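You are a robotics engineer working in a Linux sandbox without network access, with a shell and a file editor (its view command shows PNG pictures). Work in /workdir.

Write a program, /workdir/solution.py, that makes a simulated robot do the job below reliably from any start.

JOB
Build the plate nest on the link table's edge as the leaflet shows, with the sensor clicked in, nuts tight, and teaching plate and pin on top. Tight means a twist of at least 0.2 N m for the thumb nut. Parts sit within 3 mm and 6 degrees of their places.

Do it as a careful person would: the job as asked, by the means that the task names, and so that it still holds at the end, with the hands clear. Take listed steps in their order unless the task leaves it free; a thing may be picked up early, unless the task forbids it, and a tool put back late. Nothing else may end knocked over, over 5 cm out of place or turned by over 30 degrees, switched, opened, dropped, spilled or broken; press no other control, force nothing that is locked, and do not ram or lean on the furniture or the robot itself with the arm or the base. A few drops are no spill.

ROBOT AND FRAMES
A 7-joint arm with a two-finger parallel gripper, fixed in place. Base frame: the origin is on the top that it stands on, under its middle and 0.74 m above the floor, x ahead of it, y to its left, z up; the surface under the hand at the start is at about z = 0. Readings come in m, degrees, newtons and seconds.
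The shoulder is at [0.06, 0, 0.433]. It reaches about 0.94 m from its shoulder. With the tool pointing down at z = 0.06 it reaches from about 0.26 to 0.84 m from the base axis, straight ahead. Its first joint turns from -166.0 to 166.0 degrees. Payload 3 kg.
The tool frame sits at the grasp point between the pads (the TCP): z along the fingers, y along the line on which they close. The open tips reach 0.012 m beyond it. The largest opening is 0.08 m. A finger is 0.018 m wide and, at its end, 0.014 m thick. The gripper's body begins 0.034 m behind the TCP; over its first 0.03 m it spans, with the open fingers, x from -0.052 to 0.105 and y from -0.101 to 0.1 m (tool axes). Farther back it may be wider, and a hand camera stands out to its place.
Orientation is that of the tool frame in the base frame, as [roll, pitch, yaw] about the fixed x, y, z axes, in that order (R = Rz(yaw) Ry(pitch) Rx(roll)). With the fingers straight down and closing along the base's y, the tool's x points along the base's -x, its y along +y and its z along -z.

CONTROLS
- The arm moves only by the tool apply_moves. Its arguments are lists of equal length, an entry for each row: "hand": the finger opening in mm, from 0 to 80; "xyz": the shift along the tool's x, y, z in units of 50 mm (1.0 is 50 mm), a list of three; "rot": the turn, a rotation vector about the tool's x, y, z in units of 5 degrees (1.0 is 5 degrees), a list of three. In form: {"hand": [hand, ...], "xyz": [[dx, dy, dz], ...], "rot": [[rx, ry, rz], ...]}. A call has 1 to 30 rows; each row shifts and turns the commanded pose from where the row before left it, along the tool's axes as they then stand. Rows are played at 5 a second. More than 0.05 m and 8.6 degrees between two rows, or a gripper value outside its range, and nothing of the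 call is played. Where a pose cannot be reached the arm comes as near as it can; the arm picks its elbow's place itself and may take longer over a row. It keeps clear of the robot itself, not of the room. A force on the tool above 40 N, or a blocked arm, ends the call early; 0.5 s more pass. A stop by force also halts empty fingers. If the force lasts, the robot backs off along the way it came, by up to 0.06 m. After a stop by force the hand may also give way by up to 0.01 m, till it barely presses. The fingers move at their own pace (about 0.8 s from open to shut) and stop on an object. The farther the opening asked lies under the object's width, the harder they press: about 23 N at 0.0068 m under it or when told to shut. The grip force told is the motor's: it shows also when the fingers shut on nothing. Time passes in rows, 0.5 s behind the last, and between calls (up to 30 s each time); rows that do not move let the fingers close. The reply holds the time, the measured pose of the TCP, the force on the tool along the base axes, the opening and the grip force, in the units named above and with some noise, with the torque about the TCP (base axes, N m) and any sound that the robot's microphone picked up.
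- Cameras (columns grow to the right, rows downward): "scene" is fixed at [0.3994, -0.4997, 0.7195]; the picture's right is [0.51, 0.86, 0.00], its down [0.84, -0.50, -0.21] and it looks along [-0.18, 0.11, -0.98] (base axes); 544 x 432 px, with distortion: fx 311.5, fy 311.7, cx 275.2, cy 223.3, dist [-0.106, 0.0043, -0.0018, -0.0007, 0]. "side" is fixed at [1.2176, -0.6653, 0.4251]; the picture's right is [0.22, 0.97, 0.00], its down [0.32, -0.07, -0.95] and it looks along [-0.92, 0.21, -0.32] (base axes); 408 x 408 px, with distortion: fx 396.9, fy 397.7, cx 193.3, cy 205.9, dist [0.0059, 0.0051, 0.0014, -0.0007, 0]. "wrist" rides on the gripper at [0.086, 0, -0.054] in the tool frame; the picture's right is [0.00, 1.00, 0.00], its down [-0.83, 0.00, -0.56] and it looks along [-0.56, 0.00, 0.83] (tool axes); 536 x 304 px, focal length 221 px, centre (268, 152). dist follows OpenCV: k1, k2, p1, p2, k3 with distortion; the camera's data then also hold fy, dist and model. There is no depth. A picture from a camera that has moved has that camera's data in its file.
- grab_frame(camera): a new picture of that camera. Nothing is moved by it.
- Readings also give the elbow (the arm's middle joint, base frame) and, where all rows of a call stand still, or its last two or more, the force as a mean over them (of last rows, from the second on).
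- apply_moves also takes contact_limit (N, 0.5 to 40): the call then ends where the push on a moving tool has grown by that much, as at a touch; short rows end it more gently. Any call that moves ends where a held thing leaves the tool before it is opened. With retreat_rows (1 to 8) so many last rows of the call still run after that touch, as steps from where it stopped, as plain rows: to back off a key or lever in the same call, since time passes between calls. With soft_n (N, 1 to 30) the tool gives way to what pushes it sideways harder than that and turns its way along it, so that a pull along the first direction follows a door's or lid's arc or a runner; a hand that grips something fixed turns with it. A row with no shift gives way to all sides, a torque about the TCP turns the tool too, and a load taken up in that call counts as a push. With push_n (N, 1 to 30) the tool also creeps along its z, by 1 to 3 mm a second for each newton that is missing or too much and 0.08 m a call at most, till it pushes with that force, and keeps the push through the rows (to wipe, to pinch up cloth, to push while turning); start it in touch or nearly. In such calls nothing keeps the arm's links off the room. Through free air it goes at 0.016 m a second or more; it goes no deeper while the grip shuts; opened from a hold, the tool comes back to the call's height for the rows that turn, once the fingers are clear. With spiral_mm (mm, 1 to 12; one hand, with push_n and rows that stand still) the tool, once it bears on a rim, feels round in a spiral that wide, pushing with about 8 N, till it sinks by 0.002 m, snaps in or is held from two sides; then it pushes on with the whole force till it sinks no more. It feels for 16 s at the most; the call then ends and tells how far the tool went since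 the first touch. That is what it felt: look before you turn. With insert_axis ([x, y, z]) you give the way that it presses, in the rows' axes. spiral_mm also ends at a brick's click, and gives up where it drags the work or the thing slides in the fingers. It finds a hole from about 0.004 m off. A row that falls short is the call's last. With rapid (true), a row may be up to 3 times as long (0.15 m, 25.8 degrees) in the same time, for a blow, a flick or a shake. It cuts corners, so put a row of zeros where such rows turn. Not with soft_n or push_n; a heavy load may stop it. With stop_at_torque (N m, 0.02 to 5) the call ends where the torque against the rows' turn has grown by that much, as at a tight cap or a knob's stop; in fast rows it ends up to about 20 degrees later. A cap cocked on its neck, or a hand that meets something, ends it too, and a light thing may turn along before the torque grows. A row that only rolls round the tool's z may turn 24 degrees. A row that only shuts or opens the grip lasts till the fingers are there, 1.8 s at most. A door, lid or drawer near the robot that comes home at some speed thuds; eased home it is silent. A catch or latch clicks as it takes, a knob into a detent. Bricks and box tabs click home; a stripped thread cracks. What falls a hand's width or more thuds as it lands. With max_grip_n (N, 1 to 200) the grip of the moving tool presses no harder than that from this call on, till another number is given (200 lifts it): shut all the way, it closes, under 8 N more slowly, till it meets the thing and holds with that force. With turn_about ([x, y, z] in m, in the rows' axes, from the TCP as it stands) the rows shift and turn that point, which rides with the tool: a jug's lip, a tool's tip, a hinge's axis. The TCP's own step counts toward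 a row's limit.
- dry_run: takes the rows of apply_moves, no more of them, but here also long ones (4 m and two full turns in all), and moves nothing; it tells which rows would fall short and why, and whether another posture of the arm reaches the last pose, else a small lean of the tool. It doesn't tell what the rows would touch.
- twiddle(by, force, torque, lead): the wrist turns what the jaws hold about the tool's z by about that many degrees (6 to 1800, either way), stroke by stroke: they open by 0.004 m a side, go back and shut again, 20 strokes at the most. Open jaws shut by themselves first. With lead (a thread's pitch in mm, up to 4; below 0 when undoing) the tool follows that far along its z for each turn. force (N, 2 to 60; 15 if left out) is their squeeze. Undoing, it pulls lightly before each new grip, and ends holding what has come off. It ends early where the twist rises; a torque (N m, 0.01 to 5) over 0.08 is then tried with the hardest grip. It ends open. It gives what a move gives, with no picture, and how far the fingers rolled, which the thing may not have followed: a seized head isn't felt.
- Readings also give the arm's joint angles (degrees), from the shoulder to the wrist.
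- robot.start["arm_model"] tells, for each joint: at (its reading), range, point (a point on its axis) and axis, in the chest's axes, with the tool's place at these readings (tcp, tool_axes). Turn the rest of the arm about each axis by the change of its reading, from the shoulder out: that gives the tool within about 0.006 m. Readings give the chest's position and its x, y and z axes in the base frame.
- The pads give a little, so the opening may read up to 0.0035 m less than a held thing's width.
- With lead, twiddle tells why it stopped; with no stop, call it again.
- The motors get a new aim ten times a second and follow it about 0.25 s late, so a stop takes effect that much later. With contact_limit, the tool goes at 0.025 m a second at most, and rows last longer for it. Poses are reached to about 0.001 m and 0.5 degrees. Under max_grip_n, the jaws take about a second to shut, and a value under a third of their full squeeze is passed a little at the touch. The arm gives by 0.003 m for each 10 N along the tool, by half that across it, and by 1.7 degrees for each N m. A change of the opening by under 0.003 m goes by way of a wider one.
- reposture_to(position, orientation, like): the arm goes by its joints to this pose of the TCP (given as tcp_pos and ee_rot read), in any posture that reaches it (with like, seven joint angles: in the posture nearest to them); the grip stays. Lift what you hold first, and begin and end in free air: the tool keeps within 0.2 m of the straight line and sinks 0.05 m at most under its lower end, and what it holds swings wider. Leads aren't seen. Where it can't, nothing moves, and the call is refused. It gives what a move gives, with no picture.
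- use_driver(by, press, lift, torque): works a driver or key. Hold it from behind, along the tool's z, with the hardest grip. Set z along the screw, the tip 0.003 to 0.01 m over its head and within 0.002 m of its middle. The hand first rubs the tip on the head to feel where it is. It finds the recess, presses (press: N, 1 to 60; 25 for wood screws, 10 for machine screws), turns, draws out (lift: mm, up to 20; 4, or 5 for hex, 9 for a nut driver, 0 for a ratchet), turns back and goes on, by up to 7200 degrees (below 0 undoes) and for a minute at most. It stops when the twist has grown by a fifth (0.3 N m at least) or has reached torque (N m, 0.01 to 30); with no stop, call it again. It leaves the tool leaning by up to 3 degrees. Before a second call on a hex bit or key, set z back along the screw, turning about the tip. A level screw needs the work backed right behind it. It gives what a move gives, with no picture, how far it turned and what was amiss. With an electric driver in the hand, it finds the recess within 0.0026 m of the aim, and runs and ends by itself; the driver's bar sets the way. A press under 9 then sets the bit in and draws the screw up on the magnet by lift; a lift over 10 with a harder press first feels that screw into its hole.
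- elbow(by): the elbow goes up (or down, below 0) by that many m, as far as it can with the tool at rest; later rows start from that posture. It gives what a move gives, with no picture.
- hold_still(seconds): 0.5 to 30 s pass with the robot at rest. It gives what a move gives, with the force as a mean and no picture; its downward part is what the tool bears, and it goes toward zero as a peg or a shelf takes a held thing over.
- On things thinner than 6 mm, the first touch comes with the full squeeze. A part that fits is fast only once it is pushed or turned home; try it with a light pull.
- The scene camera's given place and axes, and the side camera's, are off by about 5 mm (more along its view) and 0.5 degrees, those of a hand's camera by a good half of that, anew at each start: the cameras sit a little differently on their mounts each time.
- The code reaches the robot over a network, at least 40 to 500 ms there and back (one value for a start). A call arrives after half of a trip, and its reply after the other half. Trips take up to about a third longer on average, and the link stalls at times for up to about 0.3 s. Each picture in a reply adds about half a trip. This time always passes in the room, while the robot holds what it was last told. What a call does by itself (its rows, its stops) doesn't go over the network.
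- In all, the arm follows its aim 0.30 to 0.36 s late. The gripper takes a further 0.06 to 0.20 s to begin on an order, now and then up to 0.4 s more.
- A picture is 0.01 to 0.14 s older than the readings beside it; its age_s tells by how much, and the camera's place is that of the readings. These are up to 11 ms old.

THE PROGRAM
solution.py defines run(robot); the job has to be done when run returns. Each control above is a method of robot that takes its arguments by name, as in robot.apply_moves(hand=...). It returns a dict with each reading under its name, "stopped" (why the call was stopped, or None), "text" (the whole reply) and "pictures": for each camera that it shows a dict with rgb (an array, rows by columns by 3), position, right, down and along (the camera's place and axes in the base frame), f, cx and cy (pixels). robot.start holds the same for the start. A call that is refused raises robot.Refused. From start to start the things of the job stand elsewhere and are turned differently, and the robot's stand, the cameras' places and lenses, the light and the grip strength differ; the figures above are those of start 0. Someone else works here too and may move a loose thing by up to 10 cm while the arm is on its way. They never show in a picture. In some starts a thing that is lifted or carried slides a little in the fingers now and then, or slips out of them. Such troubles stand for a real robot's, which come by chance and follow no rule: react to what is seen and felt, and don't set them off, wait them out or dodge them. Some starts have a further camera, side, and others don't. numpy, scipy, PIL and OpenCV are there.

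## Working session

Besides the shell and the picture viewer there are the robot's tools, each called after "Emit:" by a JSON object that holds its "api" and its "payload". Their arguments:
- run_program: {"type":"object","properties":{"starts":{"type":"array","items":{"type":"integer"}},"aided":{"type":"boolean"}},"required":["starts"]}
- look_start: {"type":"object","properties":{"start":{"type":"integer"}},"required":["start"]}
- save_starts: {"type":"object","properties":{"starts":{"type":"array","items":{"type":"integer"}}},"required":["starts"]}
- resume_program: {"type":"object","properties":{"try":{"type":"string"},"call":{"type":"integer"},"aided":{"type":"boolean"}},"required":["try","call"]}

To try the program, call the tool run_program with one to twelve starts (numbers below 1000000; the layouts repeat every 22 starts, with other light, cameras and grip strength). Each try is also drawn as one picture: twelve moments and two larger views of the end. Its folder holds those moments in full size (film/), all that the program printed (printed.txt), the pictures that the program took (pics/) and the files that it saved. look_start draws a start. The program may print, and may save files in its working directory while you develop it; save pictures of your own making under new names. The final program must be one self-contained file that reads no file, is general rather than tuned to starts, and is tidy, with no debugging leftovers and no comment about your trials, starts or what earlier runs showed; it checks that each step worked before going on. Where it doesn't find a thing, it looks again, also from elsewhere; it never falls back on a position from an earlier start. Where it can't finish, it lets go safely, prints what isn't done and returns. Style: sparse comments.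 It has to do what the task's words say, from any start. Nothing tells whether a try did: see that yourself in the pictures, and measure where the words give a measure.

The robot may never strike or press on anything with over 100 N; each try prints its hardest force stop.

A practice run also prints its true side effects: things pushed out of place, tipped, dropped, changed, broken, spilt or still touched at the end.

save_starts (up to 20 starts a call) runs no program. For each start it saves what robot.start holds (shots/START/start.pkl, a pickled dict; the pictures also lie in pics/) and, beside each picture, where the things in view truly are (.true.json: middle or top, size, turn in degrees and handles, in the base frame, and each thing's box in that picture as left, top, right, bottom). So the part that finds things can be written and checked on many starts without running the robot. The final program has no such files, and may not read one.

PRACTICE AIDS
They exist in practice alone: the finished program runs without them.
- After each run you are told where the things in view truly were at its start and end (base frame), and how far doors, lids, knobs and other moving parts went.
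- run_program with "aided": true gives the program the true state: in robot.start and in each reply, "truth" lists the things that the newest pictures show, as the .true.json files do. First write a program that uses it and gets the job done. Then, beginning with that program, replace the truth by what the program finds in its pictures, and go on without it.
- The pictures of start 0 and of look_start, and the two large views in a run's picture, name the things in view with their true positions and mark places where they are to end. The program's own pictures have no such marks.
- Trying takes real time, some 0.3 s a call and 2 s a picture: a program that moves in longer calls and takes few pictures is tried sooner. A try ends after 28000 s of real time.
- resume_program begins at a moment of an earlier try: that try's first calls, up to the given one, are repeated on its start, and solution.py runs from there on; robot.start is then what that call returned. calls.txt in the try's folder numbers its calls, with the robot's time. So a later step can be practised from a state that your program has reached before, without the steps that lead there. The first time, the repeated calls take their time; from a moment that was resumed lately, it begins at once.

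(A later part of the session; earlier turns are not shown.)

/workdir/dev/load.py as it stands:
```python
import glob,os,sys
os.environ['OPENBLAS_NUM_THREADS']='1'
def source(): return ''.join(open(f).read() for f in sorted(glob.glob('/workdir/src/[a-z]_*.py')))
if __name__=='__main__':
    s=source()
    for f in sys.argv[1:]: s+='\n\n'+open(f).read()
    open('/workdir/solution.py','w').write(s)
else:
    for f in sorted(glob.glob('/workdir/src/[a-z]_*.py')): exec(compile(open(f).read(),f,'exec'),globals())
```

Emit:
{"api": "run_program", "payload": {"starts": [158,159,160,161,162,163,164,165,166,167,168,176]}}

```text
start 158: the program ran to its end; ended at 656 s after 309 calls; force stops 0; side effects: none; picture: runs/038_start158/film.png
truly, at the start (base frame, m): height spacer middle [0.316, -0.474, 0.009], turned 48.0 degrees; nest deck middle [0.235, -0.754, 0.005], turned 31.0 degrees; corner guide middle [0.092, -0.537, 0.022], turned -71.0 degrees; corner guide middle [0.226, -0.133, 0.022], turned 99.0 degrees; corner guide middle [0.444, -0.532, 0.022], turned -100.0 degrees; corner guide middle [0.31, -0.377, 0.022], turned -173.0 degrees; teaching plate middle [0.16, -0.287, 0.015], turned -115.0 degrees; teaching pin middle [0.135, -0.531, 0.025], turned -1.0 degrees; plate sensor middle [0.436, -0.168, 0.018], turned -89.0 degrees; thumb nut middle [0.429, -0.335, 0.009], turned 89.0 degrees; thumb nut middle [0.408, -0.457, 0.009], turned -26.0 degrees; parts holder middle [0.33, -0.2, 0.01], turned 90.0 degrees
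truly, at the end (base frame, m): height spacer middle [0.25, -0.499, 0.061], turned 90.0 degrees; nest deck middle [0.25, -0.5, 0.075], turned -90.0 degrees; corner guide middle [0.21, -0.439, 0.09], turned 90.0 degrees; corner guide middle [0.21, -0.562, 0.089], turned -180.0 degrees; corner guide middle [0.291, -0.562, 0.089], turned -90.0 degrees; corner guide middle [0.291, -0.439, 0.089], turned 0.0 degrees; teaching plate middle [0.25, -0.5, 0.116], turned -90.0 degrees; teaching pin middle [0.25, -0.499, 0.136], turned -30.0 degrees; plate sensor middle [0.25, -0.5, 0.063], turned -104.0 degrees; thumb nut middle [0.25, -0.53, 0.088], turned 90.0 degrees; thumb nut middle [0.25, -0.47, 0.088], turned -8.0 degrees; leaflet middle [-0.049, -0.487, 0.133], turned 87.0 degrees; parts holder middle [0.33, -0.2, 0.01], turned 90.0 degrees
The plate nest is built.
cpu 24 real 902 calls 309

start 159: the program ran to its end; ended at 762 s after 339 calls; force stops 0; side effects: none; picture: runs/038_start159/film.png
truly, at the start (base frame, m): height spacer middle [0.679, -0.086, 0.009], turned 58.0 degrees; nest deck middle [0.808, -0.267, 0.005], turned -64.0 degrees; corner guide middle [0.57, 0.083, 0.022], turned 120.0 degrees; corner guide middle [0.537, 0.044, 0.022], turned 121.0 degrees; corner guide middle [0.383, 0.356, 0.022], turned 157.0 degrees; corner guide middle [0.583, 0.195, 0.022], turned 116.0 degrees; teaching plate middle [0.296, -0.002, 0.015], turned 133.0 degrees; teaching pin middle [0.44, 0.05, 0.025], turned 156.0 degrees; plate sensor middle [0.438, -0.044, 0.018], turned -172.0 degrees; thumb nut middle [0.623, -0.026, 0.009], turned -144.0 degrees; thumb nut middle [0.492, 0.259, 0.009], turned 58.0 degrees; parts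 holder middle [0.445, 0.163, 0.01], turned 135.0 degrees
truly, at the end (base frame, m): height spacer middle [0.601, -0.106, 0.061], turned -45.0 degrees; nest deck middle [0.601, -0.106, 0.075], turned 135.0 degrees; corner guide middle [0.529, -0.09, 0.089], turned 135.0 degrees; corner guide middle [0.615, -0.178, 0.089], turned -135.0 degrees; corner guide middle [0.673, -0.121, 0.09], turned -45.0 degrees; corner guide middle [0.586, -0.033, 0.089], turned 45.0 degrees; teaching plate middle [0.601, -0.105, 0.116], turned 135.0 degrees; teaching pin middle [0.601, -0.104, 0.136], turned 134.0 degrees; plate sensor middle [0.601, -0.106, 0.063], turned -156.0 degrees; thumb nut middle [0.622, -0.127, 0.088], turned -91.0 degrees; thumb nut middle [0.58, -0.085, 0.088], turned 28.0 degrees; leaflet middle [0.34, -0.311, 0.133], turned 130.0 degrees; parts holder middle [0.445, 0.163, 0.01], turned 135.0 degrees
Trying again: the held thing left the tool.
Trying again: the held thing left the tool.
The plate nest is built.
cpu 40 real 1002 calls 339

start 160: the program ran to its end; ended at 756 s after 314 calls; force stops 0; side effects: none; picture: runs/038_start160/film.png
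truly, at the start (base frame, m): height spacer middle [0.729, 0.489, 0.009], turned -101.0 degrees; nest deck middle [0.76, 0.339, 0.005], turned -173.0 degrees; corner guide middle [0.018, 0.375, 0.022], turned 170.0 degrees; corner guide middle [0.457, 0.208, 0.022], turned 123.0 degrees; corner guide middle [0.398, 0.524, 0.022], turned 115.0 degrees; corner guide middle [0.33, 0.355, 0.022], turned -40.0 degrees; teaching plate middle [0.507, 0.474, 0.015], turned -163.0 degrees; teaching pin middle [0.223, 0.561, 0.025], turned 29.0 degrees; plate sensor middle [0.288, 0.368, 0.018], turned 76.0 degrees; thumb nut middle [0.632, 0.481, 0.009], turned 73.0 degrees; thumb nut middle [0.264, 0.287, 0.009], turned -47.0 degrees; parts holder middle [0.193, 0.505, 0.01], turned 180.0 degrees
truly, at the end (base frame, m): height spacer middle [0.5, 0.35, 0.061], turned -1.0 degrees; nest deck middle [0.5, 0.35, 0.075], turned -180.0 degrees; corner guide middle [0.562, 0.39, 0.089], turned 0.0 degrees; corner guide middle [0.562, 0.31, 0.089], turned -90.0 degrees; corner guide middle [0.438, 0.31, 0.089], turned 180.0 degrees; corner guide middle [0.439, 0.39, 0.089], turned 90.0 degrees; teaching plate middle [0.501, 0.35, 0.116], turned -180.0 degrees; teaching pin middle [0.501, 0.35, 0.136], turned 30.0 degrees; plate sensor middle [0.5, 0.35, 0.063], turned -30.0 degrees; thumb nut middle [0.47, 0.35, 0.088], turned 22.0 degrees; thumb nut middle [0.53, 0.35, 0.088], turned -89.0 degrees; leaflet middle [0.541, 0.041, 0.133], turned -172.0 degrees; parts holder middle [0.193, 0.505, 0.01], turned 180.0 degrees
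The plate nest is built.
cpu 32 real 1015 calls 314

start 161: the program ran to its end; ended at 1227 s after 499 calls; force stops 0; side effects: none; picture: runs/038_start161/film.png
truly, at the start (base frame, m): height spacer middle [0.792, -0.064, 0.009], turned 174.0 degrees; nest deck middle [0.63, -0.293, 0.005], turned 137.0 degrees; corner guide middle [0.636, 0.156, 0.022], turned -76.0 degrees; corner guide middle [0.458, 0.315, 0.022], turned 4.0 degrees; corner guide middle [0.469, 0.052, 0.022], turned -60.0 degrees; corner guide middle [0.248, 0.109, 0.022], turned 8.0 degrees; teaching plate middle [0.301, -0.035, 0.015], turned 141.0 degrees; teaching pin middle [0.592, -0.036, 0.025], turned 12.0 degrees; plate sensor middle [0.672, -0.006, 0.018], turned -139.0 degrees; thumb nut middle [0.543, 0.201, 0.009], turned -126.0 degrees; thumb nut middle [0.491, 0.252, 0.009], turned -129.0 degrees; parts holder middle [0.41, 0.198, 0.01], turned 135.0 degrees
truly, at the end (base frame, m): height spacer middle [0.566, -0.071, 0.061], turned 136.0 degrees; nest deck middle [0.565, -0.07, 0.075], turned 135.0 degrees; corner guide middle [0.55, 0.001, 0.089], turned 45.0 degrees; corner guide middle [0.58, -0.142, 0.089], turned -135.0 degrees; corner guide middle [0.493, -0.056, 0.089], turned 135.0 degrees; corner guide middle [0.637, -0.085, 0.089], turned -45.0 degrees; teaching plate middle [0.565, -0.07, 0.116], turned 136.0 degrees; teaching pin middle [0.613, -0.053, 0.008], turned 48.0 degrees; plate sensor middle [0.566, -0.071, 0.063], turned -153.0 degrees; thumb nut middle [0.587, -0.092, 0.088], turned -124.0 degrees; thumb nut middle [0.544, -0.05, 0.088], turned -174.0 degrees; leaflet middle [0.423, -0.354, 0.133], turned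 134.0 degrees; parts holder middle [0.41, 0.198, 0.01], turned 135.0 degrees
Trying again: the held thing left the tool.
Trying again: the pin is not where it was.
Trying again: the pin is not where it was.
Trying again: the pin is not between the fingers.
Trying again: the pin is not where it was.
Stopping: the pin is nowhere to be seen.
Not done: pin
cpu 257 real 1595 calls 499

start 162: the program ran to its end; ended at 781 s after 339 calls; force stops 0; side effects: none; picture: runs/038_start162/film.png
truly, at the start (base frame, m): height spacer middle [0.77, -0.073, 0.009], turned 64.0 degrees; nest deck middle [0.693, -0.442, 0.005], turned 75.0 degrees; corner guide middle [0.58, 0.154, 0.022], turned -85.0 degrees; corner guide middle [0.496, 0.252, 0.022], turned -74.0 degrees; corner guide middle [0.605, 0.081, 0.022], turned -6.0 degrees; corner guide middle [0.655, 0.133, 0.022], turned 5.0 degrees; teaching plate middle [0.339, 0.021, 0.015], turned 176.0 degrees; teaching pin middle [0.408, 0.345, 0.025], turned 167.0 degrees; plate sensor middle [0.613, -0.01, 0.018], turned 48.0 degrees; thumb nut middle [0.67, -0.043, 0.009], turned -11.0 degrees; thumb nut middle [0.516, 0.085, 0.009], turned 78.0 degrees; leaflet middle [0.358, -0.309, 0.133], turned 145.0 degrees; parts holder middle [0.41, 0.198, 0.01], turned 135.0 degrees
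truly, at the end (base frame, m): height spacer middle [0.566, -0.071, 0.061], turned -45.0 degrees; nest deck middle [0.565, -0.071, 0.075], turned 135.0 degrees; corner guide middle [0.55, 0.001, 0.089], turned 45.0 degrees; corner guide middle [0.58, -0.143, 0.089], turned -135.0 degrees; corner guide middle [0.493, -0.056, 0.089], turned 135.0 degrees; corner guide middle [0.638, -0.086, 0.089], turned -45.0 degrees; teaching plate middle [0.564, -0.071, 0.116], turned 135.0 degrees; teaching pin middle [0.564, -0.071, 0.136], turned 180.0 degrees; plate sensor middle [0.566, -0.071, 0.063], turned -57.0 degrees; thumb nut middle [0.544, -0.05, 0.088], turned 24.0 degrees; thumb nut middle [0.587, -0.092, 0.088], turned 21.0 degrees; leaflet middle [0.358, -0.309, 0.133], turned 145.0 degrees; parts holder middle [0.41, 0.198, 0.01], turned 135.0 degrees
Trying again: the held thing left the tool.
Trying again: the held thing left the tool.
The plate nest is built.
cpu 32 real 1010 calls 339

start 163: the program ran to its end; ended at 687 s after 320 calls; force stops 0; side effects: none; picture: runs/038_start163/film.png
truly, at the start (base frame, m): height spacer middle [0.823, -0.323, 0.009], turned -107.0 degrees; nest deck middle [0.727, -0.137, 0.005], turned 141.0 degrees; corner guide middle [0.741, -0.012, 0.022], turned -76.0 degrees; corner guide middle [0.597, 0.108, 0.022], turned 129.0 degrees; corner guide middle [0.692, 0.053, 0.022], turned 90.0 degrees; corner guide middle [0.639, 0.071, 0.022], turned 54.0 degrees; teaching plate middle [0.354, -0.073, 0.015], turned -9.0 degrees; teaching pin middle [0.653, -0.011, 0.025], turned 98.0 degrees; plate sensor middle [0.31, 0.059, 0.018], turned 79.0 degrees; thumb nut middle [0.549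, 0.21, 0.009], turned -58.0 degrees; thumb nut middle [0.445, 0.313, 0.009], turned -130.0 degrees; leaflet middle [0.471, -0.417, 0.133], turned 128.0 degrees
truly, at the end (base frame, m): height spacer middle [0.601, -0.106, 0.061], turned 135.0 degrees; nest deck middle [0.601, -0.106, 0.075], turned 134.0 degrees; corner guide middle [0.587, -0.034, 0.089], turned 45.0 degrees; corner guide middle [0.615, -0.178, 0.09], turned -136.0 degrees; corner guide middle [0.673, -0.122, 0.09], turned -46.0 degrees; corner guide middle [0.529, -0.09, 0.089], turned 135.0 degrees; teaching plate middle [0.602, -0.106, 0.116], turned -45.0 degrees; teaching pin middle [0.602, -0.106, 0.136], turned 99.0 degrees; plate sensor middle [0.601, -0.106, 0.063], turned -26.0 degrees; thumb nut middle [0.622, -0.127, 0.088], turned -49.0 degrees; thumb nut middle [0.58, -0.085, 0.088], turned -177.0 degrees; parts holder middle [0.445, 0.163, 0.01], turned 135.0 degrees; leaflet middle [0.471, -0.417, 0.133], turned 128.0 degrees
The plate nest is built.
cpu 31 real 992 calls 320

start 164: the program ran to its end; ended at 671 s after 319 calls; force stops 0; side effects: none; picture: runs/038_start164/film.png
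truly, at the start (base frame, m): height spacer middle [0.451, 0.044, 0.009], turned 8.0 degrees; nest deck middle [0.268, 0.019, 0.005], turned -143.0 degrees; corner guide middle [0.582, 0.267, 0.022], turned -172.0 degrees; corner guide middle [0.565, 0.357, 0.022], turned 0.0 degrees; corner guide middle [0.677, 0.22, 0.022], turned -146.0 degrees; corner guide middle [0.602, 0.102, 0.022], turned 142.0 degrees; teaching plate middle [0.541, 0.486, 0.015], turned 130.0 degrees; teaching pin middle [0.568, 0.162, 0.025], turned -42.0 degrees; plate sensor middle [0.642, 0.501, 0.018], turned 27.0 degrees; thumb nut middle [0.522, 0.227, 0.009], turned -131.0 degrees; thumb nut middle [0.818, 0.318, 0.009], turned 23.0 degrees; leaflet middle [0.326, 0.546, 0.133], turned 41.0 degrees
truly, at the end (base frame, m): height spacer middle [0.46, 0.248, 0.061], turned 45.0 degrees; nest deck middle [0.459, 0.247, 0.075], turned -135.0 degrees; corner guide middle [0.475, 0.319, 0.089], turned 45.0 degrees; corner guide middle [0.387, 0.232, 0.09], turned 135.0 degrees; corner guide middle [0.444, 0.175, 0.09], turned -135.0 degrees; corner guide middle [0.532, 0.262, 0.089], turned -45.0 degrees; teaching plate middle [0.458, 0.247, 0.116], turned 45.0 degrees; teaching pin middle [0.458, 0.247, 0.136], turned -88.0 degrees; plate sensor middle [0.46, 0.247, 0.063], turned 87.0 degrees; thumb nut middle [0.438, 0.226, 0.088], turned 130.0 degrees; thumb nut middle [0.481, 0.269, 0.088], turned 8.0 degrees; leaflet middle [0.326, 0.546, 0.133], turned 41.0 degrees; parts holder middle [0.728, 0.403, 0.01], turned 45.0 degrees
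Trying again: the held thing left the tool.
The plate nest is built.
cpu 30 real 942 calls 319

start 165: the program ran to its end; ended at 202 s after 85 calls; force stops 0; side effects: none; picture: runs/038_start165/film.png
truly, at the start (base frame, m): height spacer middle [0.508, -0.684, 0.009], turned 88.0 degrees; nest deck middle [0.357, -0.667, 0.005], turned -133.0 degrees; corner guide middle [0.491, -0.371, 0.022], turned -21.0 degrees; corner guide middle [0.522, -0.179, 0.022], turned -14.0 degrees; corner guide middle [0.405, -0.361, 0.022], turned -84.0 degrees; corner guide middle [0.32, -0.228, 0.022], turned -117.0 degrees; teaching plate middle [0.387, 0.104, 0.015], turned -176.0 degrees; teaching pin middle [0.225, -0.031, 0.025], turned 169.0 degrees; plate sensor middle [0.258, -0.071, 0.018], turned 172.0 degrees; thumb nut middle [0.163, -0.202, 0.009], turned -100.0 degrees; thumb nut middle [0.548, -0.489, 0.009], turned -148.0 degrees; parts holder middle [0.43, -0.1, 0.01], turned 90.0 degrees
truly, at the end (base frame, m): height spacer middle [0.351, -0.4, 0.061], turned 90.0 degrees; nest deck middle [0.351, -0.4, 0.075], turned 90.0 degrees; corner guide middle [0.491, -0.371, 0.022], turned -21.0 degrees; corner guide middle [0.522, -0.179, 0.022], turned -14.0 degrees; corner guide middle [0.501, -0.28, 0.022], turned 0.0 degrees; corner guide middle [0.32, -0.228, 0.022], turned -117.0 degrees; teaching plate middle [0.387, 0.104, 0.015], turned -176.0 degrees; teaching pin middle [0.225, -0.031, 0.025], turned 169.0 degrees; plate sensor middle [0.35, -0.4, 0.063], turned -148.0 degrees; thumb nut middle [0.085, -0.196, 0.009], turned -116.0 degrees; thumb nut middle [0.548, -0.489, 0.009], turned -148.0 degrees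; leaflet middle [0.096, -0.475, 0.133], turned 79.0 degrees; parts holder middle [0.43, -0.1, 0.01], turned 90.0 degrees
Trying again: there is no free way for the arm.
Trying again: the first nut is not where it was.
Trying again: the first nut cannot be reached.
Trying again: the first nut cannot be reached.
Trying again: the first nut cannot be reached.
Trying again: the arm fell short.
Stopping: the first nut is nowhere to be seen.
Not done: first nut, second nut, red guide, first black guide, second black guide, third black guide, plate, pin
cpu 41 real 325 calls 85

start 166: the program ran to its end; ended at 724 s after 324 calls; force stops 0; side effects: none; picture: runs/038_start166/film.png
truly, at the start (base frame, m): height spacer middle [0.705, -0.063, 0.009], turned -151.0 degrees; nest deck middle [0.743, -0.276, 0.005], turned -70.0 degrees; corner guide middle [0.457, 0.041, 0.022], turned -72.0 degrees; corner guide middle [0.216, 0.145, 0.022], turned 99.0 degrees; corner guide middle [0.658, -0.007, 0.022], turned -143.0 degrees; corner guide middle [0.615, -0.041, 0.022], turned 161.0 degrees; teaching plate middle [0.315, 0.086, 0.015], turned 135.0 degrees; teaching pin middle [0.569, 0.107, 0.025], turned -120.0 degrees; plate sensor middle [0.422, 0.063, 0.018], turned -143.0 degrees; thumb nut middle [0.255, 0.188, 0.009], turned -89.0 degrees; thumb nut middle [0.631, 0.124, 0.009], turned 81.0 degrees; leaflet middle [0.359, -0.34, 0.133], turned 139.0 degrees
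truly, at the end (base frame, m): height spacer middle [0.566, -0.071, 0.061], turned 135.0 degrees; nest deck middle [0.566, -0.071, 0.075], turned 134.0 degrees; corner guide middle [0.638, -0.087, 0.09], turned -46.0 degrees; corner guide middle [0.58, -0.143, 0.089], turned -136.0 degrees; corner guide middle [0.552, 0.002, 0.089], turned 44.0 degrees; corner guide middle [0.494, -0.055, 0.089], turned 134.0 degrees; teaching plate middle [0.566, -0.071, 0.116], turned 134.0 degrees; teaching pin middle [0.565, -0.071, 0.136], turned -135.0 degrees; plate sensor middle [0.566, -0.071, 0.063], turned 98.0 degrees; thumb nut middle [0.587, -0.092, 0.088], turned 82.0 degrees; thumb nut middle [0.544, -0.05, 0.088], turned 65.0 degrees; leaflet middle [0.359, -0.34, 0.133], turned 139.0 degrees; parts holder middle [0.41, 0.198, 0.01], turned 135.0 degrees
The plate nest is built.
cpu 24 real 999 calls 324

start 167: the program ran to its end; ended at 683 s after 314 calls; force stops 0; side effects: none; picture: runs/038_start167/film.png
truly, at the start (base frame, m): height spacer middle [0.446, -0.501, 0.009], turned 44.0 degrees; nest deck middle [0.29, -0.559, 0.005], turned 65.0 degrees; corner guide middle [0.443, 0.085, 0.022], turned -7.0 degrees; corner guide middle [0.419, -0.186, 0.022], turned -121.0 degrees; corner guide middle [0.468, -0.057, 0.022], turned 112.0 degrees; corner guide middle [0.335, -0.191, 0.022], turned 79.0 degrees; teaching plate middle [0.222, -0.1, 0.015], turned -36.0 degrees; teaching pin middle [0.372, -0.315, 0.025], turned -110.0 degrees; plate sensor middle [0.383, 0.128, 0.018], turned 136.0 degrees; thumb nut middle [0.395, -0.271, 0.009], turned -12.0 degrees; thumb nut middle [0.452, -0.419, 0.009], turned -36.0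 degrees; leaflet middle [0.095, -0.473, 0.133], turned 89.0 degrees
truly, at the end (base frame, m): height spacer middle [0.3, -0.35, 0.061], turned -90.0 degrees; nest deck middle [0.301, -0.35, 0.075], turned -90.0 degrees; corner guide middle [0.341, -0.288, 0.089], turned 0.0 degrees; corner guide middle [0.26, -0.412, 0.09], turned -180.0 degrees; corner guide middle [0.341, -0.412, 0.09], turned -90.0 degrees; corner guide middle [0.26, -0.289, 0.089], turned 91.0 degrees; teaching plate middle [0.3, -0.35, 0.116], turned 90.0 degrees; teaching pin middle [0.3, -0.351, 0.136], turned -47.0 degrees; plate sensor middle [0.3, -0.35, 0.063], turned 75.0 degrees; thumb nut middle [0.3, -0.38, 0.088], turned 14.0 degrees; thumb nut middle [0.3, -0.32, 0.088], turned -19.0 degrees; leaflet middle [0.095, -0.473, 0.133], turned 89.0 degrees; parts holder middle [0.38, -0.05, 0.01], turned 90.0 degrees
The plate nest is built.
cpu 34 real 979 calls 314

start 168: the program ran to its end; ended at 807 s after 398 calls; force stops 0; side effects: none; picture: runs/038_start168/film.png
truly, at the start (base frame, m): height spacer middle [0.741, 0.346, 0.009], turned 175.0 degrees; nest deck middle [0.851, 0.18, 0.005], turned -86.0 degrees; corner guide middle [0.465, 0.452, 0.022], turned -163.0 degrees; corner guide middle [0.266, 0.265, 0.022], turned 102.0 degrees; corner guide middle [0.393, 0.422, 0.022], turned -28.0 degrees; corner guide middle [0.415, 0.238, 0.011], turned -70.0 degrees; teaching plate middle [0.295, 0.168, 0.015], turned -178.0 degrees; teaching pin middle [0.406, 0.172, 0.025], turned -50.0 degrees; plate sensor middle [0.121, 0.443, 0.018], turned 141.0 degrees; thumb nut middle [0.172, 0.476, 0.009], turned 54.0 degrees; thumb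 nut middle [0.493, 0.344, 0.009], turned -164.0 degrees; parts holder middle [0.25, 0.38, 0.01], turned 180.0 degrees
truly, at the end (base frame, m): height spacer middle [0.55, 0.3, 0.061], turned -179.0 degrees; nest deck middle [0.55, 0.3, 0.075], turned 180.0 degrees; corner guide middle [0.488, 0.259, 0.089], turned -179.0 degrees; corner guide middle [0.611, 0.259, 0.089], turned -90.0 degrees; corner guide middle [0.488, 0.34, 0.089], turned 90.0 degrees; corner guide middle [0.611, 0.34, 0.089], turned 0.0 degrees; teaching plate middle [0.549, 0.3, 0.116], turned -180.0 degrees; teaching pin middle [0.55, 0.3, 0.136], turned 28.0 degrees; plate sensor middle [0.55, 0.3, 0.063], turned -9.0 degrees; thumb nut middle [0.52, 0.3, 0.088], turned 41.0 degrees; thumb nut middle [0.58, 0.3, 0.088], turned 140.0 degrees; leaflet middle [0.554, -0.007, 0.133], turned -178.0 degrees; parts holder middle [0.25, 0.38, 0.01], turned 180.0 degrees
The plate nest is built.
cpu 44 real 1135 calls 398

start 176: the program ran to its end; ended at 694 s after 357 calls; force stops 0; side effects: none; picture: runs/038_start176/film.png
truly, at the start (base frame, m): height spacer middle [0.059, -0.31, 0.009], turned -179.0 degrees; nest deck middle [0.035, -0.192, 0.005], turned -176.0 degrees; corner guide middle [0.68, -0.52, 0.022], turned -105.0 degrees; corner guide middle [0.622, -0.535, 0.022], turned -26.0 degrees; corner guide middle [0.426, -0.524, 0.022], turned -104.0 degrees; corner guide middle [0.471, -0.556, 0.022], turned -5.0 degrees; teaching plate middle [0.542, -0.298, 0.015], turned -16.0 degrees; teaching pin middle [0.398, -0.444, 0.025], turned -105.0 degrees; plate sensor middle [0.727, -0.307, 0.018], turned 177.0 degrees; thumb nut middle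 [0.203, -0.487, 0.009], turned 57.0 degrees; thumb nut middle [0.366, -0.393, 0.009], turned -44.0 degrees; leaflet middle [0.368, -0.11, 0.133], turned -2.0 degrees; parts holder middle [0.6, -0.43, 0.01], turned 0.0 degrees
truly, at the end (base frame, m): height spacer middle [0.3, -0.35, 0.061], turned 180.0 degrees; nest deck middle [0.3, -0.35, 0.075], turned 0.0 degrees; corner guide middle [0.362, -0.391, 0.089], turned -90.0 degrees; corner guide middle [0.239, -0.31, 0.089], turned 90.0 degrees; corner guide middle [0.362, -0.31, 0.089], turned 0.0 degrees; corner guide middle [0.238, -0.391, 0.09], turned -180.0 degrees; teaching plate middle [0.301, -0.349, 0.116], turned 0.0 degrees; teaching pin middle [0.301, -0.349, 0.136], turned -105.0 degrees; plate sensor middle [0.3, -0.35, 0.063], turned -151.0 degrees; thumb nut middle [0.33, -0.35, 0.088], turned 68.0 degrees; thumb nut middle [0.27, -0.35, 0.088], turned 79.0 degrees; leaflet middle [0.368, -0.11, 0.133], turned -2.0 degrees; parts holder middle [0.6, -0.43, 0.01], turned 0.0 degrees
Trying again: the deck could not be got at.
Trying again: the held thing left the tool.
The plate nest is built.
cpu 24 real 995 calls 357
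```

```bash
cd /workdir && pgrep -af mc.py; grep -hv "^ok" /tmp/mc_a.txt /tmp/mc_b.txt | tail -30; wc -l src/*.py; pkill -f mc.py; python3 dev/final.py write
```

```text
FAIL 175 030_start135 270 guide up0 table [489. 796.] gap20 1 s [the  cannot be reached.]
FAIL 187 036_start147 224 guide up0 table [ 574. -113.] gap3 11 s take* down1 [the  cannot be reached.]
FAIL 194 036_start156 66 nut up1 table [627. -86.] gap8 37 s take* down1 take* down1 take* down1 [the  cannot be reached.]
FAIL 197 036_start156 82 nut up0 table [ 657. -107.] gap2 7 s take* down1 [the  cannot be reached.]
FAIL 275 030_start140 81 nut up-1 table [600. -61.] gap8 13 s push [the  cannot be reached.]
FAIL 281 036_start145 285 guide up0 table [ 338. -289.] gap3 8 s take* down1 [the  cannot be reached.]
FAIL 375 036_start151 65 nut up1 table [ 377. -466.] gap8 13 s take* down1 [the  cannot be reached.]
FAIL 1106 030_start141 78 nut up0 table [614. -20.] gap19 21 s take* down1 take* down1 nip nip take* down1 take* down1 [the  cannot be reached.]
FAIL 1163 036_start148 216 guide up0 table [ 328. -487.] gap2 13 s take* down1 [the  cannot be reached.]
FAIL 1248 036_start149 159 guide up0 table [400. -82.] gap3 4 s [the  cannot be reached.]
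FAIL 1253 030_start141 61 deck up1 table [ 656. -118.] gap4 22 s take* down1 take* down1 [the  cannot be reached.]
FAIL 1255 036_start146 109 spacer up0 table [688. 294.] gap5 4 s take* down1 nip [the  cannot be reached.]
FAIL 1266 036_start148 216 guide up0 tabletop [ 305. -518.] gap-0 5 s [the  cannot be reached.]
FAIL 1269 030_start141 285 guide up0 table [637. -92.] gap3 10 s take* down1 [the  cannot be reached.]
FAIL 1278 036_start149 279 plate up1 table [159. -94.] gap9 7 s [the  cannot be reached.]
FAIL 1289 030_start154 166 nut up1 table [ 295. -378.] gap8 18 s take* down1 [the  cannot be reached.]
FAIL 1348 036_start152 66 deck up1 table [147. 251.] gap20 26 s take ~ drag take ~ drag take ~ drag take ~ drag take ~ drag take ~ drag take ~ drag take ~ drag take ~ drag take ~ drag take ~ drag take ~ drag take ~ drag take ~ drag take drag push [the  cannot be reached.]
   239 src/a_geom.py
   153 src/b_parts.py
   145 src/c_arm.py
   292 src/d_view.py
   281 src/e_find.py
   104 src/f_room.py
   208 src/g_look.py
   366 src/h_plan.py
   568 src/i_build.py
  2356 total
unused __repr__
2329 lines; 0 over 120; longest 120
```

```bash
cd /workdir && ls runs/038_start161 | head -50; tail -60 runs/038_start161/notes.txt; cat runs/038_start161/printed.txt | tail -20
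```

```text
calls.txt
film
film.png
log.pkl
notes.txt
pics
printed.txt
solution.py
state107.pkl
state110.pkl
state116.pkl
state127.pkl
state131.pkl
state180.pkl
state196.pkl
state21.pkl
state211.pkl
state227.pkl
state242.pkl
state295.pkl
state30.pkl
state310.pkl
state364.pkl
state37.pkl
state380.pkl
state396.pkl
state41.pkl
state410.pkl
state428.pkl
state444.pkl
state52.pkl
state56.pkl
[369] at red guide e0.56 c0.99 px952 at [ 4.577e+02  3.150e+02 -3.000e-01] up1.00 [-0.4  0.3 -0.3] arm [ 0.   1.5 -2.2]
[370] gap 21.4 38.9
[375] grip  e0.49 [0.4, 0.1, -0.1, 0.7, 0.4, -0.2] e0.40 [-0.5, 0.1, 0.8, 0.2, 0.7, -0.7] e0.57 [-0.2, 0.1, 0.1, 0.4, 2.0, -0.6]
[375] base deck e0.70 c0.36 px1155 at [565.6 -70.4  69. ] up1.00 [-0.2  0.2 -0.8]
[377] STOP apply_moves stopped in row 4: it sank and bears again, or is held from two sides; the commanded pose is now the measured one
[377] press [-0.3  0.7  0.9] []
[380] seat red guide e0.59 c0.97 px389 at [ 580.9 -142.3   67.6] up1.00 [ 0.4  0.3 -0.2] 0.7 proud e0.26 [ 0.4 -0.1  3.1]
[380] PLAN first black guide 0.8 ((0, 0, 0), 0.0)
[384] hover first black guide e0.53 c0.98 px394 at [468.7  51.7   0. ] up1.00 1 [-0.7  0.3  0. ]
[386] at first black guide e0.54 c0.99 px928 at [ 4.689e+02  5.150e+01 -3.000e-01] up1.00 [ 0.2 -0.2 -0.3] arm [ 0.4  0.3 -0.5]
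[387] gap 21.5 39.2
[391] grip  e0.44 [0.2, 0.1, -0.0, 0.4, 0.5, 0.2] e0.25 [-0.1, 0.1, 1.4, 0.1, 0.1, 0.2] e0.46 [0.4, 0.1, 0.1, 0.3, 1.8, 0.5]
[391] base deck e0.83 c0.72 px1183 at [565.1 -70.5  69.2] up1.00 [-0.7  0.1 -0.6]
[393] press [ 0.1 -0.5  0.1] []
[396] seat first black guide e0.61 c0.97 px399 at [493.3 -55.5  68. ] up1.00 [-0.6  0.   0.2] 0.4 proud e0.27 [-0.4 -0.6  3.7]
[396] PLAN second black guide 0.7 ((0, 0, 0), 0.0)
[399] hover second black guide e0.54 c0.98 px401 at [635.8 155.6   0. ] up1.00 1 [-0.8  0.3 -0. ]
[401] at second black guide e0.50 c0.99 px918 at [ 6.360e+02  1.557e+02 -4.000e-01] up1.00 [ 0.2  0.1 -0.4] arm [ 0.6 -1.3  0.7]
[402] gap 21.4 38.9
[405] grip  e0.45 [0.4, 0.1, 0.0, -0.2, 0.7, -0.2] e0.35 [-0.2, 0.2, 0.9, -0.3, 0.7, -0.7] e0.45 [0.4, 0.1, 0.1, -0.2, 1.3, -0.2]
[405] base deck e0.73 c0.77 px1041 at [565.1 -70.5  69.3] up1.00 [-0.6  0.2 -0.5]
[407] STOP apply_moves stopped in row 4: it sank and bears again, or is held from two sides; the commanded pose is now the measured one
[407] press [-0.  -0.9  0.3] []
[410] seat second black guide e0.65 c0.97 px406 at [550.1   1.2  68.2] up1.00 [-0.9 -0.1  0.4] 0.9 proud e0.58 [-0.5 -0.4  0.8]
[410] PLAN third black guide 2.3 ((-10, 0, 0), 0.0)
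[413] hover third black guide e0.62 c0.97 px312 at [247.9 108.7   0. ] up1.00 1 [-0.9 -0.6 -0. ]
[415] at third black guide e0.60 c0.98 px748 at [ 2.479e+02  1.086e+02 -2.000e-01] up1.00 [-0.  -0.1 -0.2] arm [ 0.1 -2.  -0.5]
[416] gap 21.8 38.8
[421] grip SLID e0.29 [-0.8, 0.1, 0.1, 0.1, -0.0, 0.0] e0.49 [-0.6, -0.0, 3.3, -0.0, -1.6, 1.5] e0.62 [-1.3, 0.1, 2.7, 0.1, -5.1, 0.5]
[421] base deck e0.72 c0.21 px729 at [565.3 -70.5  69.8] up1.00 [-0.4  0.2 -0. ]
[423] grip  e0.62 [-0.0, 0.1, 0.1, 0.0, 0.2, -0.3] e0.38 [0.0, -0.1, 1.5, 0.0, -0.3, 0.8] e0.62 [-0.0, 0.1, 0.1, 0.0, 0.3, -0.4]
[423] base deck e0.71 c0.20 px689 at [565.4 -70.4  69.6] up1.00 [-0.4  0.2 -0.2]
[425] press [-1.1 -0.4  0.5] []
[428] seat third black guide e0.66 c0.97 px383 at [637.4 -85.3  68.2] up1.00 [-0.2  0.5  0.5] 0.1 proud e0.66 [-0.2  0.5  0.6]
[428] PLAN plate 1.1 ((5, 0, 0), 0.0)
[432] hover plate e0.62 c0.97 px1041 at [301.3 -34.9  -0. ] up1.00 1 [ 0.8 -0.2 -0. ]
[434] at plate e0.50 c0.98 px2417 at [301.2 -35.   -0.6] up1.00 [-0.1 -0.1 -0.6] arm [ 2.2 -3.   0.3]
[435] gap 27.1 38.9
[439] grip  e0.56 [0.9, 0.0, -0.3, 0.0, -0.2, 0.0] e0.41 [0.6, -0.0, 0.4, -0.6, 1.0, -0.2] e0.56 [0.9, 0.0, -0.3, -0.0, -0.2, -0.0]
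[439] base deck e0.76 c0.00 px393 at [564.9 -70.7  69.6] up1.00 [-0.8 -0.  -0.1]
[441] press [-0.6  0.8  0. ] []
[444] seat plate e0.62 c0.96 px1045 at [565.5 -70.2 100.2] up1.00 [-0.3  0.5 -0.7] 0.9 proud e0.35 [-0.3  0.3  1.2]
[444] pin e0.25 c0.81 px76 at [ 585.5 -154.    52.8] up-0.00
[447] pin e0.28 c0.29 px16 at [566.9  36.3   0. ] up1.00
[451] pin None
[453] pin None
[456] pin None
[458] pin e0.18 c0.37 px95 at [ 307.5 -174.5   -0. ] up1.00
[460] pin None
[463] pin e0.17 c0.66 px43 at [ 216.3 -273.6    0. ] up1.00
[466] pin None
[471] pin None
[474] pin None
[476] pin None
[480] pin None
[484] pin None
[487] pin None
[491] pin None
[494] pin None
[496] pin None
Trying again: the held thing left the tool.
Trying again: the pin is not where it was.
Trying again: the pin is not where it was.
Trying again: the pin is not between the fingers.
Trying again: the pin is not where it was.
Stopping: the pin is nowhere to be seen.
Not done: pin
cpu 257 real 1595 calls 499
```

```bash
cd /workdir && ls runs/038_start165 | head -50; tail -70 runs/038_start165/notes.txt; cat runs/038_start165/printed.txt | tail -20
```

```text
calls.txt
film
film.png
log.pkl
notes.txt
pics
printed.txt
solution.py
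state16.pkl
state32.pkl
state47.pkl
state63.pkl
state79.pkl
state83.pkl
state84.pkl
[34] hover sensor e0.65 c0.92 px189 at [258. -71.  -0.] up1.00 1 [ 0.7 -1.7 -0. ]
[36] at sensor e0.58 c0.94 px526 at [258.3 -71.3  -0.3] up1.00 [ 0.3 -0.2 -0.3] arm [-0.6  0.4 -0.5]
[37] gap 14.9 23.4
[42] grip  e0.42 [-0.1, 0.1, 0.2, -0.2, -0.3, -0.0] e0.27 [-0.8, 0.1, 1.2, -0.0, -0.8, -0.0] e0.41 [-2.7, 0.2, 2.1, -0.3, 1.9, -0.0]
[42] base link table e0.70 c0.84 px1326 at [ 350.  -399.5   -0.5] up1.00 [-0.1  0.5 -0.5]
[44] STOP apply_moves stopped in row 4: it sank and bears again, or is held from two sides; the commanded pose is now the measured one
[44] press [-0.1 -0.2  0.4] ['snap']
[47] seat sensor e0.54 c0.91 px164 at [ 350.2 -400.1   44.8] up1.00 [ 0.1 -0.2 -0.1] 0.4 proud e0.39 [ 0.2 -0.2  2.2]
[47] PLAN spacer 3.1 ((20, -10, 0), 0.0)
[50] hover spacer e0.76 c0.94 px571 at [ 508.4 -683.6   -0. ] up1.00 1 [-1.7 -2.3 -0. ]
[52] at spacer e0.67 c0.97 px1438 at [ 508.2 -683.7   -0.7] up1.00 [-0.1 -0.2 -0.7] arm [ 0.6 -0.1  0.1]
[53] gap 44.2 22.7
[58] grip  e0.65 [0.2, 0.2, -0.1, -0.1, -0.2, -0.1] e0.64 [0.2, 0.2, 0.0, -0.2, -0.3, -0.1] e0.65 [0.2, 0.2, -0.1, -0.1, -0.3, -0.1]
[58] base link table e0.81 c0.80 px673 at [ 349.7 -399.6   -0.6] up1.00 [-0.4  0.3 -0.6]
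[60] STOP apply_moves stopped in row 4: it sank and bears again, or is held from two sides; the commanded pose is now the measured one
[60] press [ 0.7 -0.  -0.3] []
[63] seat spacer e0.52 c0.96 px521 at [ 349.7 -400.2   52.4] up1.00 [-0.4 -0.2  0.6] 2.6 proud e0.62 [-0.   0.8  3.2]
[63] PLAN deck 0.7 ((0, 0, 0), 0.0)
[67] hover deck e0.77 c0.59 px1646 at [ 357.3 -666.9   -0. ] up1.00 1 [-1.8 -1.6 -0. ]
[69] at deck e0.57 c0.60 px4026 at [ 357.3 -666.9   -0.7] up1.00 [ 0.   0.  -0.7] arm [-0.2 -0.6 -0.1]
[70] gap 49.8 23.3
[74] grip  e0.66 [0.2, 0.1, -0.1, 0.3, -0.3, -0.2] e0.66 [0.2, 0.1, -0.0, 0.3, -0.3, -0.2] e0.66 [0.2, 0.1, -0.1, 0.3, -0.3, -0.2]
[74] base link table e0.63 c0.86 px175 at [ 349.8 -400.3   -0.5] up1.00 [-0.2 -0.4 -0.5]
[76] STOP apply_moves stopped in row 4: it sank and bears again, or is held from two sides; the commanded pose is now the measured one
[76] press [ 1.1  0.7 -0.6] []
[79] seat deck e0.75 c0.46 px1622 at [ 350.6 -399.5   69.7] up1.00 [ 0.5  0.5 -0. ] 0.1 proud e0.69 [0.4 0.4 0.3]
[79] PLAN first nut 4.0 ((0, 3, 0), 0.0)
[79] TROUBLE there is no free way for the arm
[79] PLAN first nut 6.8 ((0, 0, 0), 0.0)
[83] hover first nut e0.02 c0.00 px202 at [ 162.9 -200.9    0. ] up1.00 1 [ 0.2  0.9 -0. ]
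[83] TROUBLE the first nut is not where it was
[83] first nut e0.33 c0.97 px208 at [  85.4 -196.4   -0. ] up1.00
[83] PLAN first nut inf None
[83] OUT first nut inf None None
[83] PLAN first nut inf None
[83] OUT first nut inf None None
[83] NUDGE first nut slide None
[83] NUDGE first nut nip None
[83] NUDGE first nut push None
[83] TROUBLE the first nut cannot be reached
[83] first nut e0.33 c0.97 px208 at [  85.4 -196.4   -0. ] up1.00
[83] PLAN first nut inf None
[83] OUT first nut inf None None
[83] NUDGE first nut slide None
[83] NUDGE first nut nip None
[83] NUDGE first nut push None
[83] TROUBLE the first nut cannot be reached
[83] first nut e0.33 c0.97 px208 at [  85.4 -196.4   -0. ] up1.00
[83] PLAN first nut inf None
[83] OUT first nut inf None None
[83] NUDGE first nut slide None
[83] NUDGE first nut nip None
[83] NUDGE first nut push None
[83] TROUBLE the first nut cannot be reached
[83] first nut None
[84] TROUBLE the arm fell short
[84] first nut None
[84] first nut None
[84] first nut None
[84] first nut None
[84] first nut None
[84] first nut None
[84] first nut None
[84] first nut None
[84] first nut None
[84] first nut None
[84] first nut None
[84] first nut None
[84] first nut None
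[84] first nut None
Trying again: there is no free way for the arm.
Trying again: the first nut is not where it was.
Trying again: the first nut cannot be reached.
Trying again: the first nut cannot be reached.
Trying again: the first nut cannot be reached.
Trying again: the arm fell short.
Stopping: the first nut is nowhere to be seen.
Not done: first nut, second nut, red guide, first black guide, second black guide, third black guide, plate, pin
cpu 41 real 325 calls 85
```

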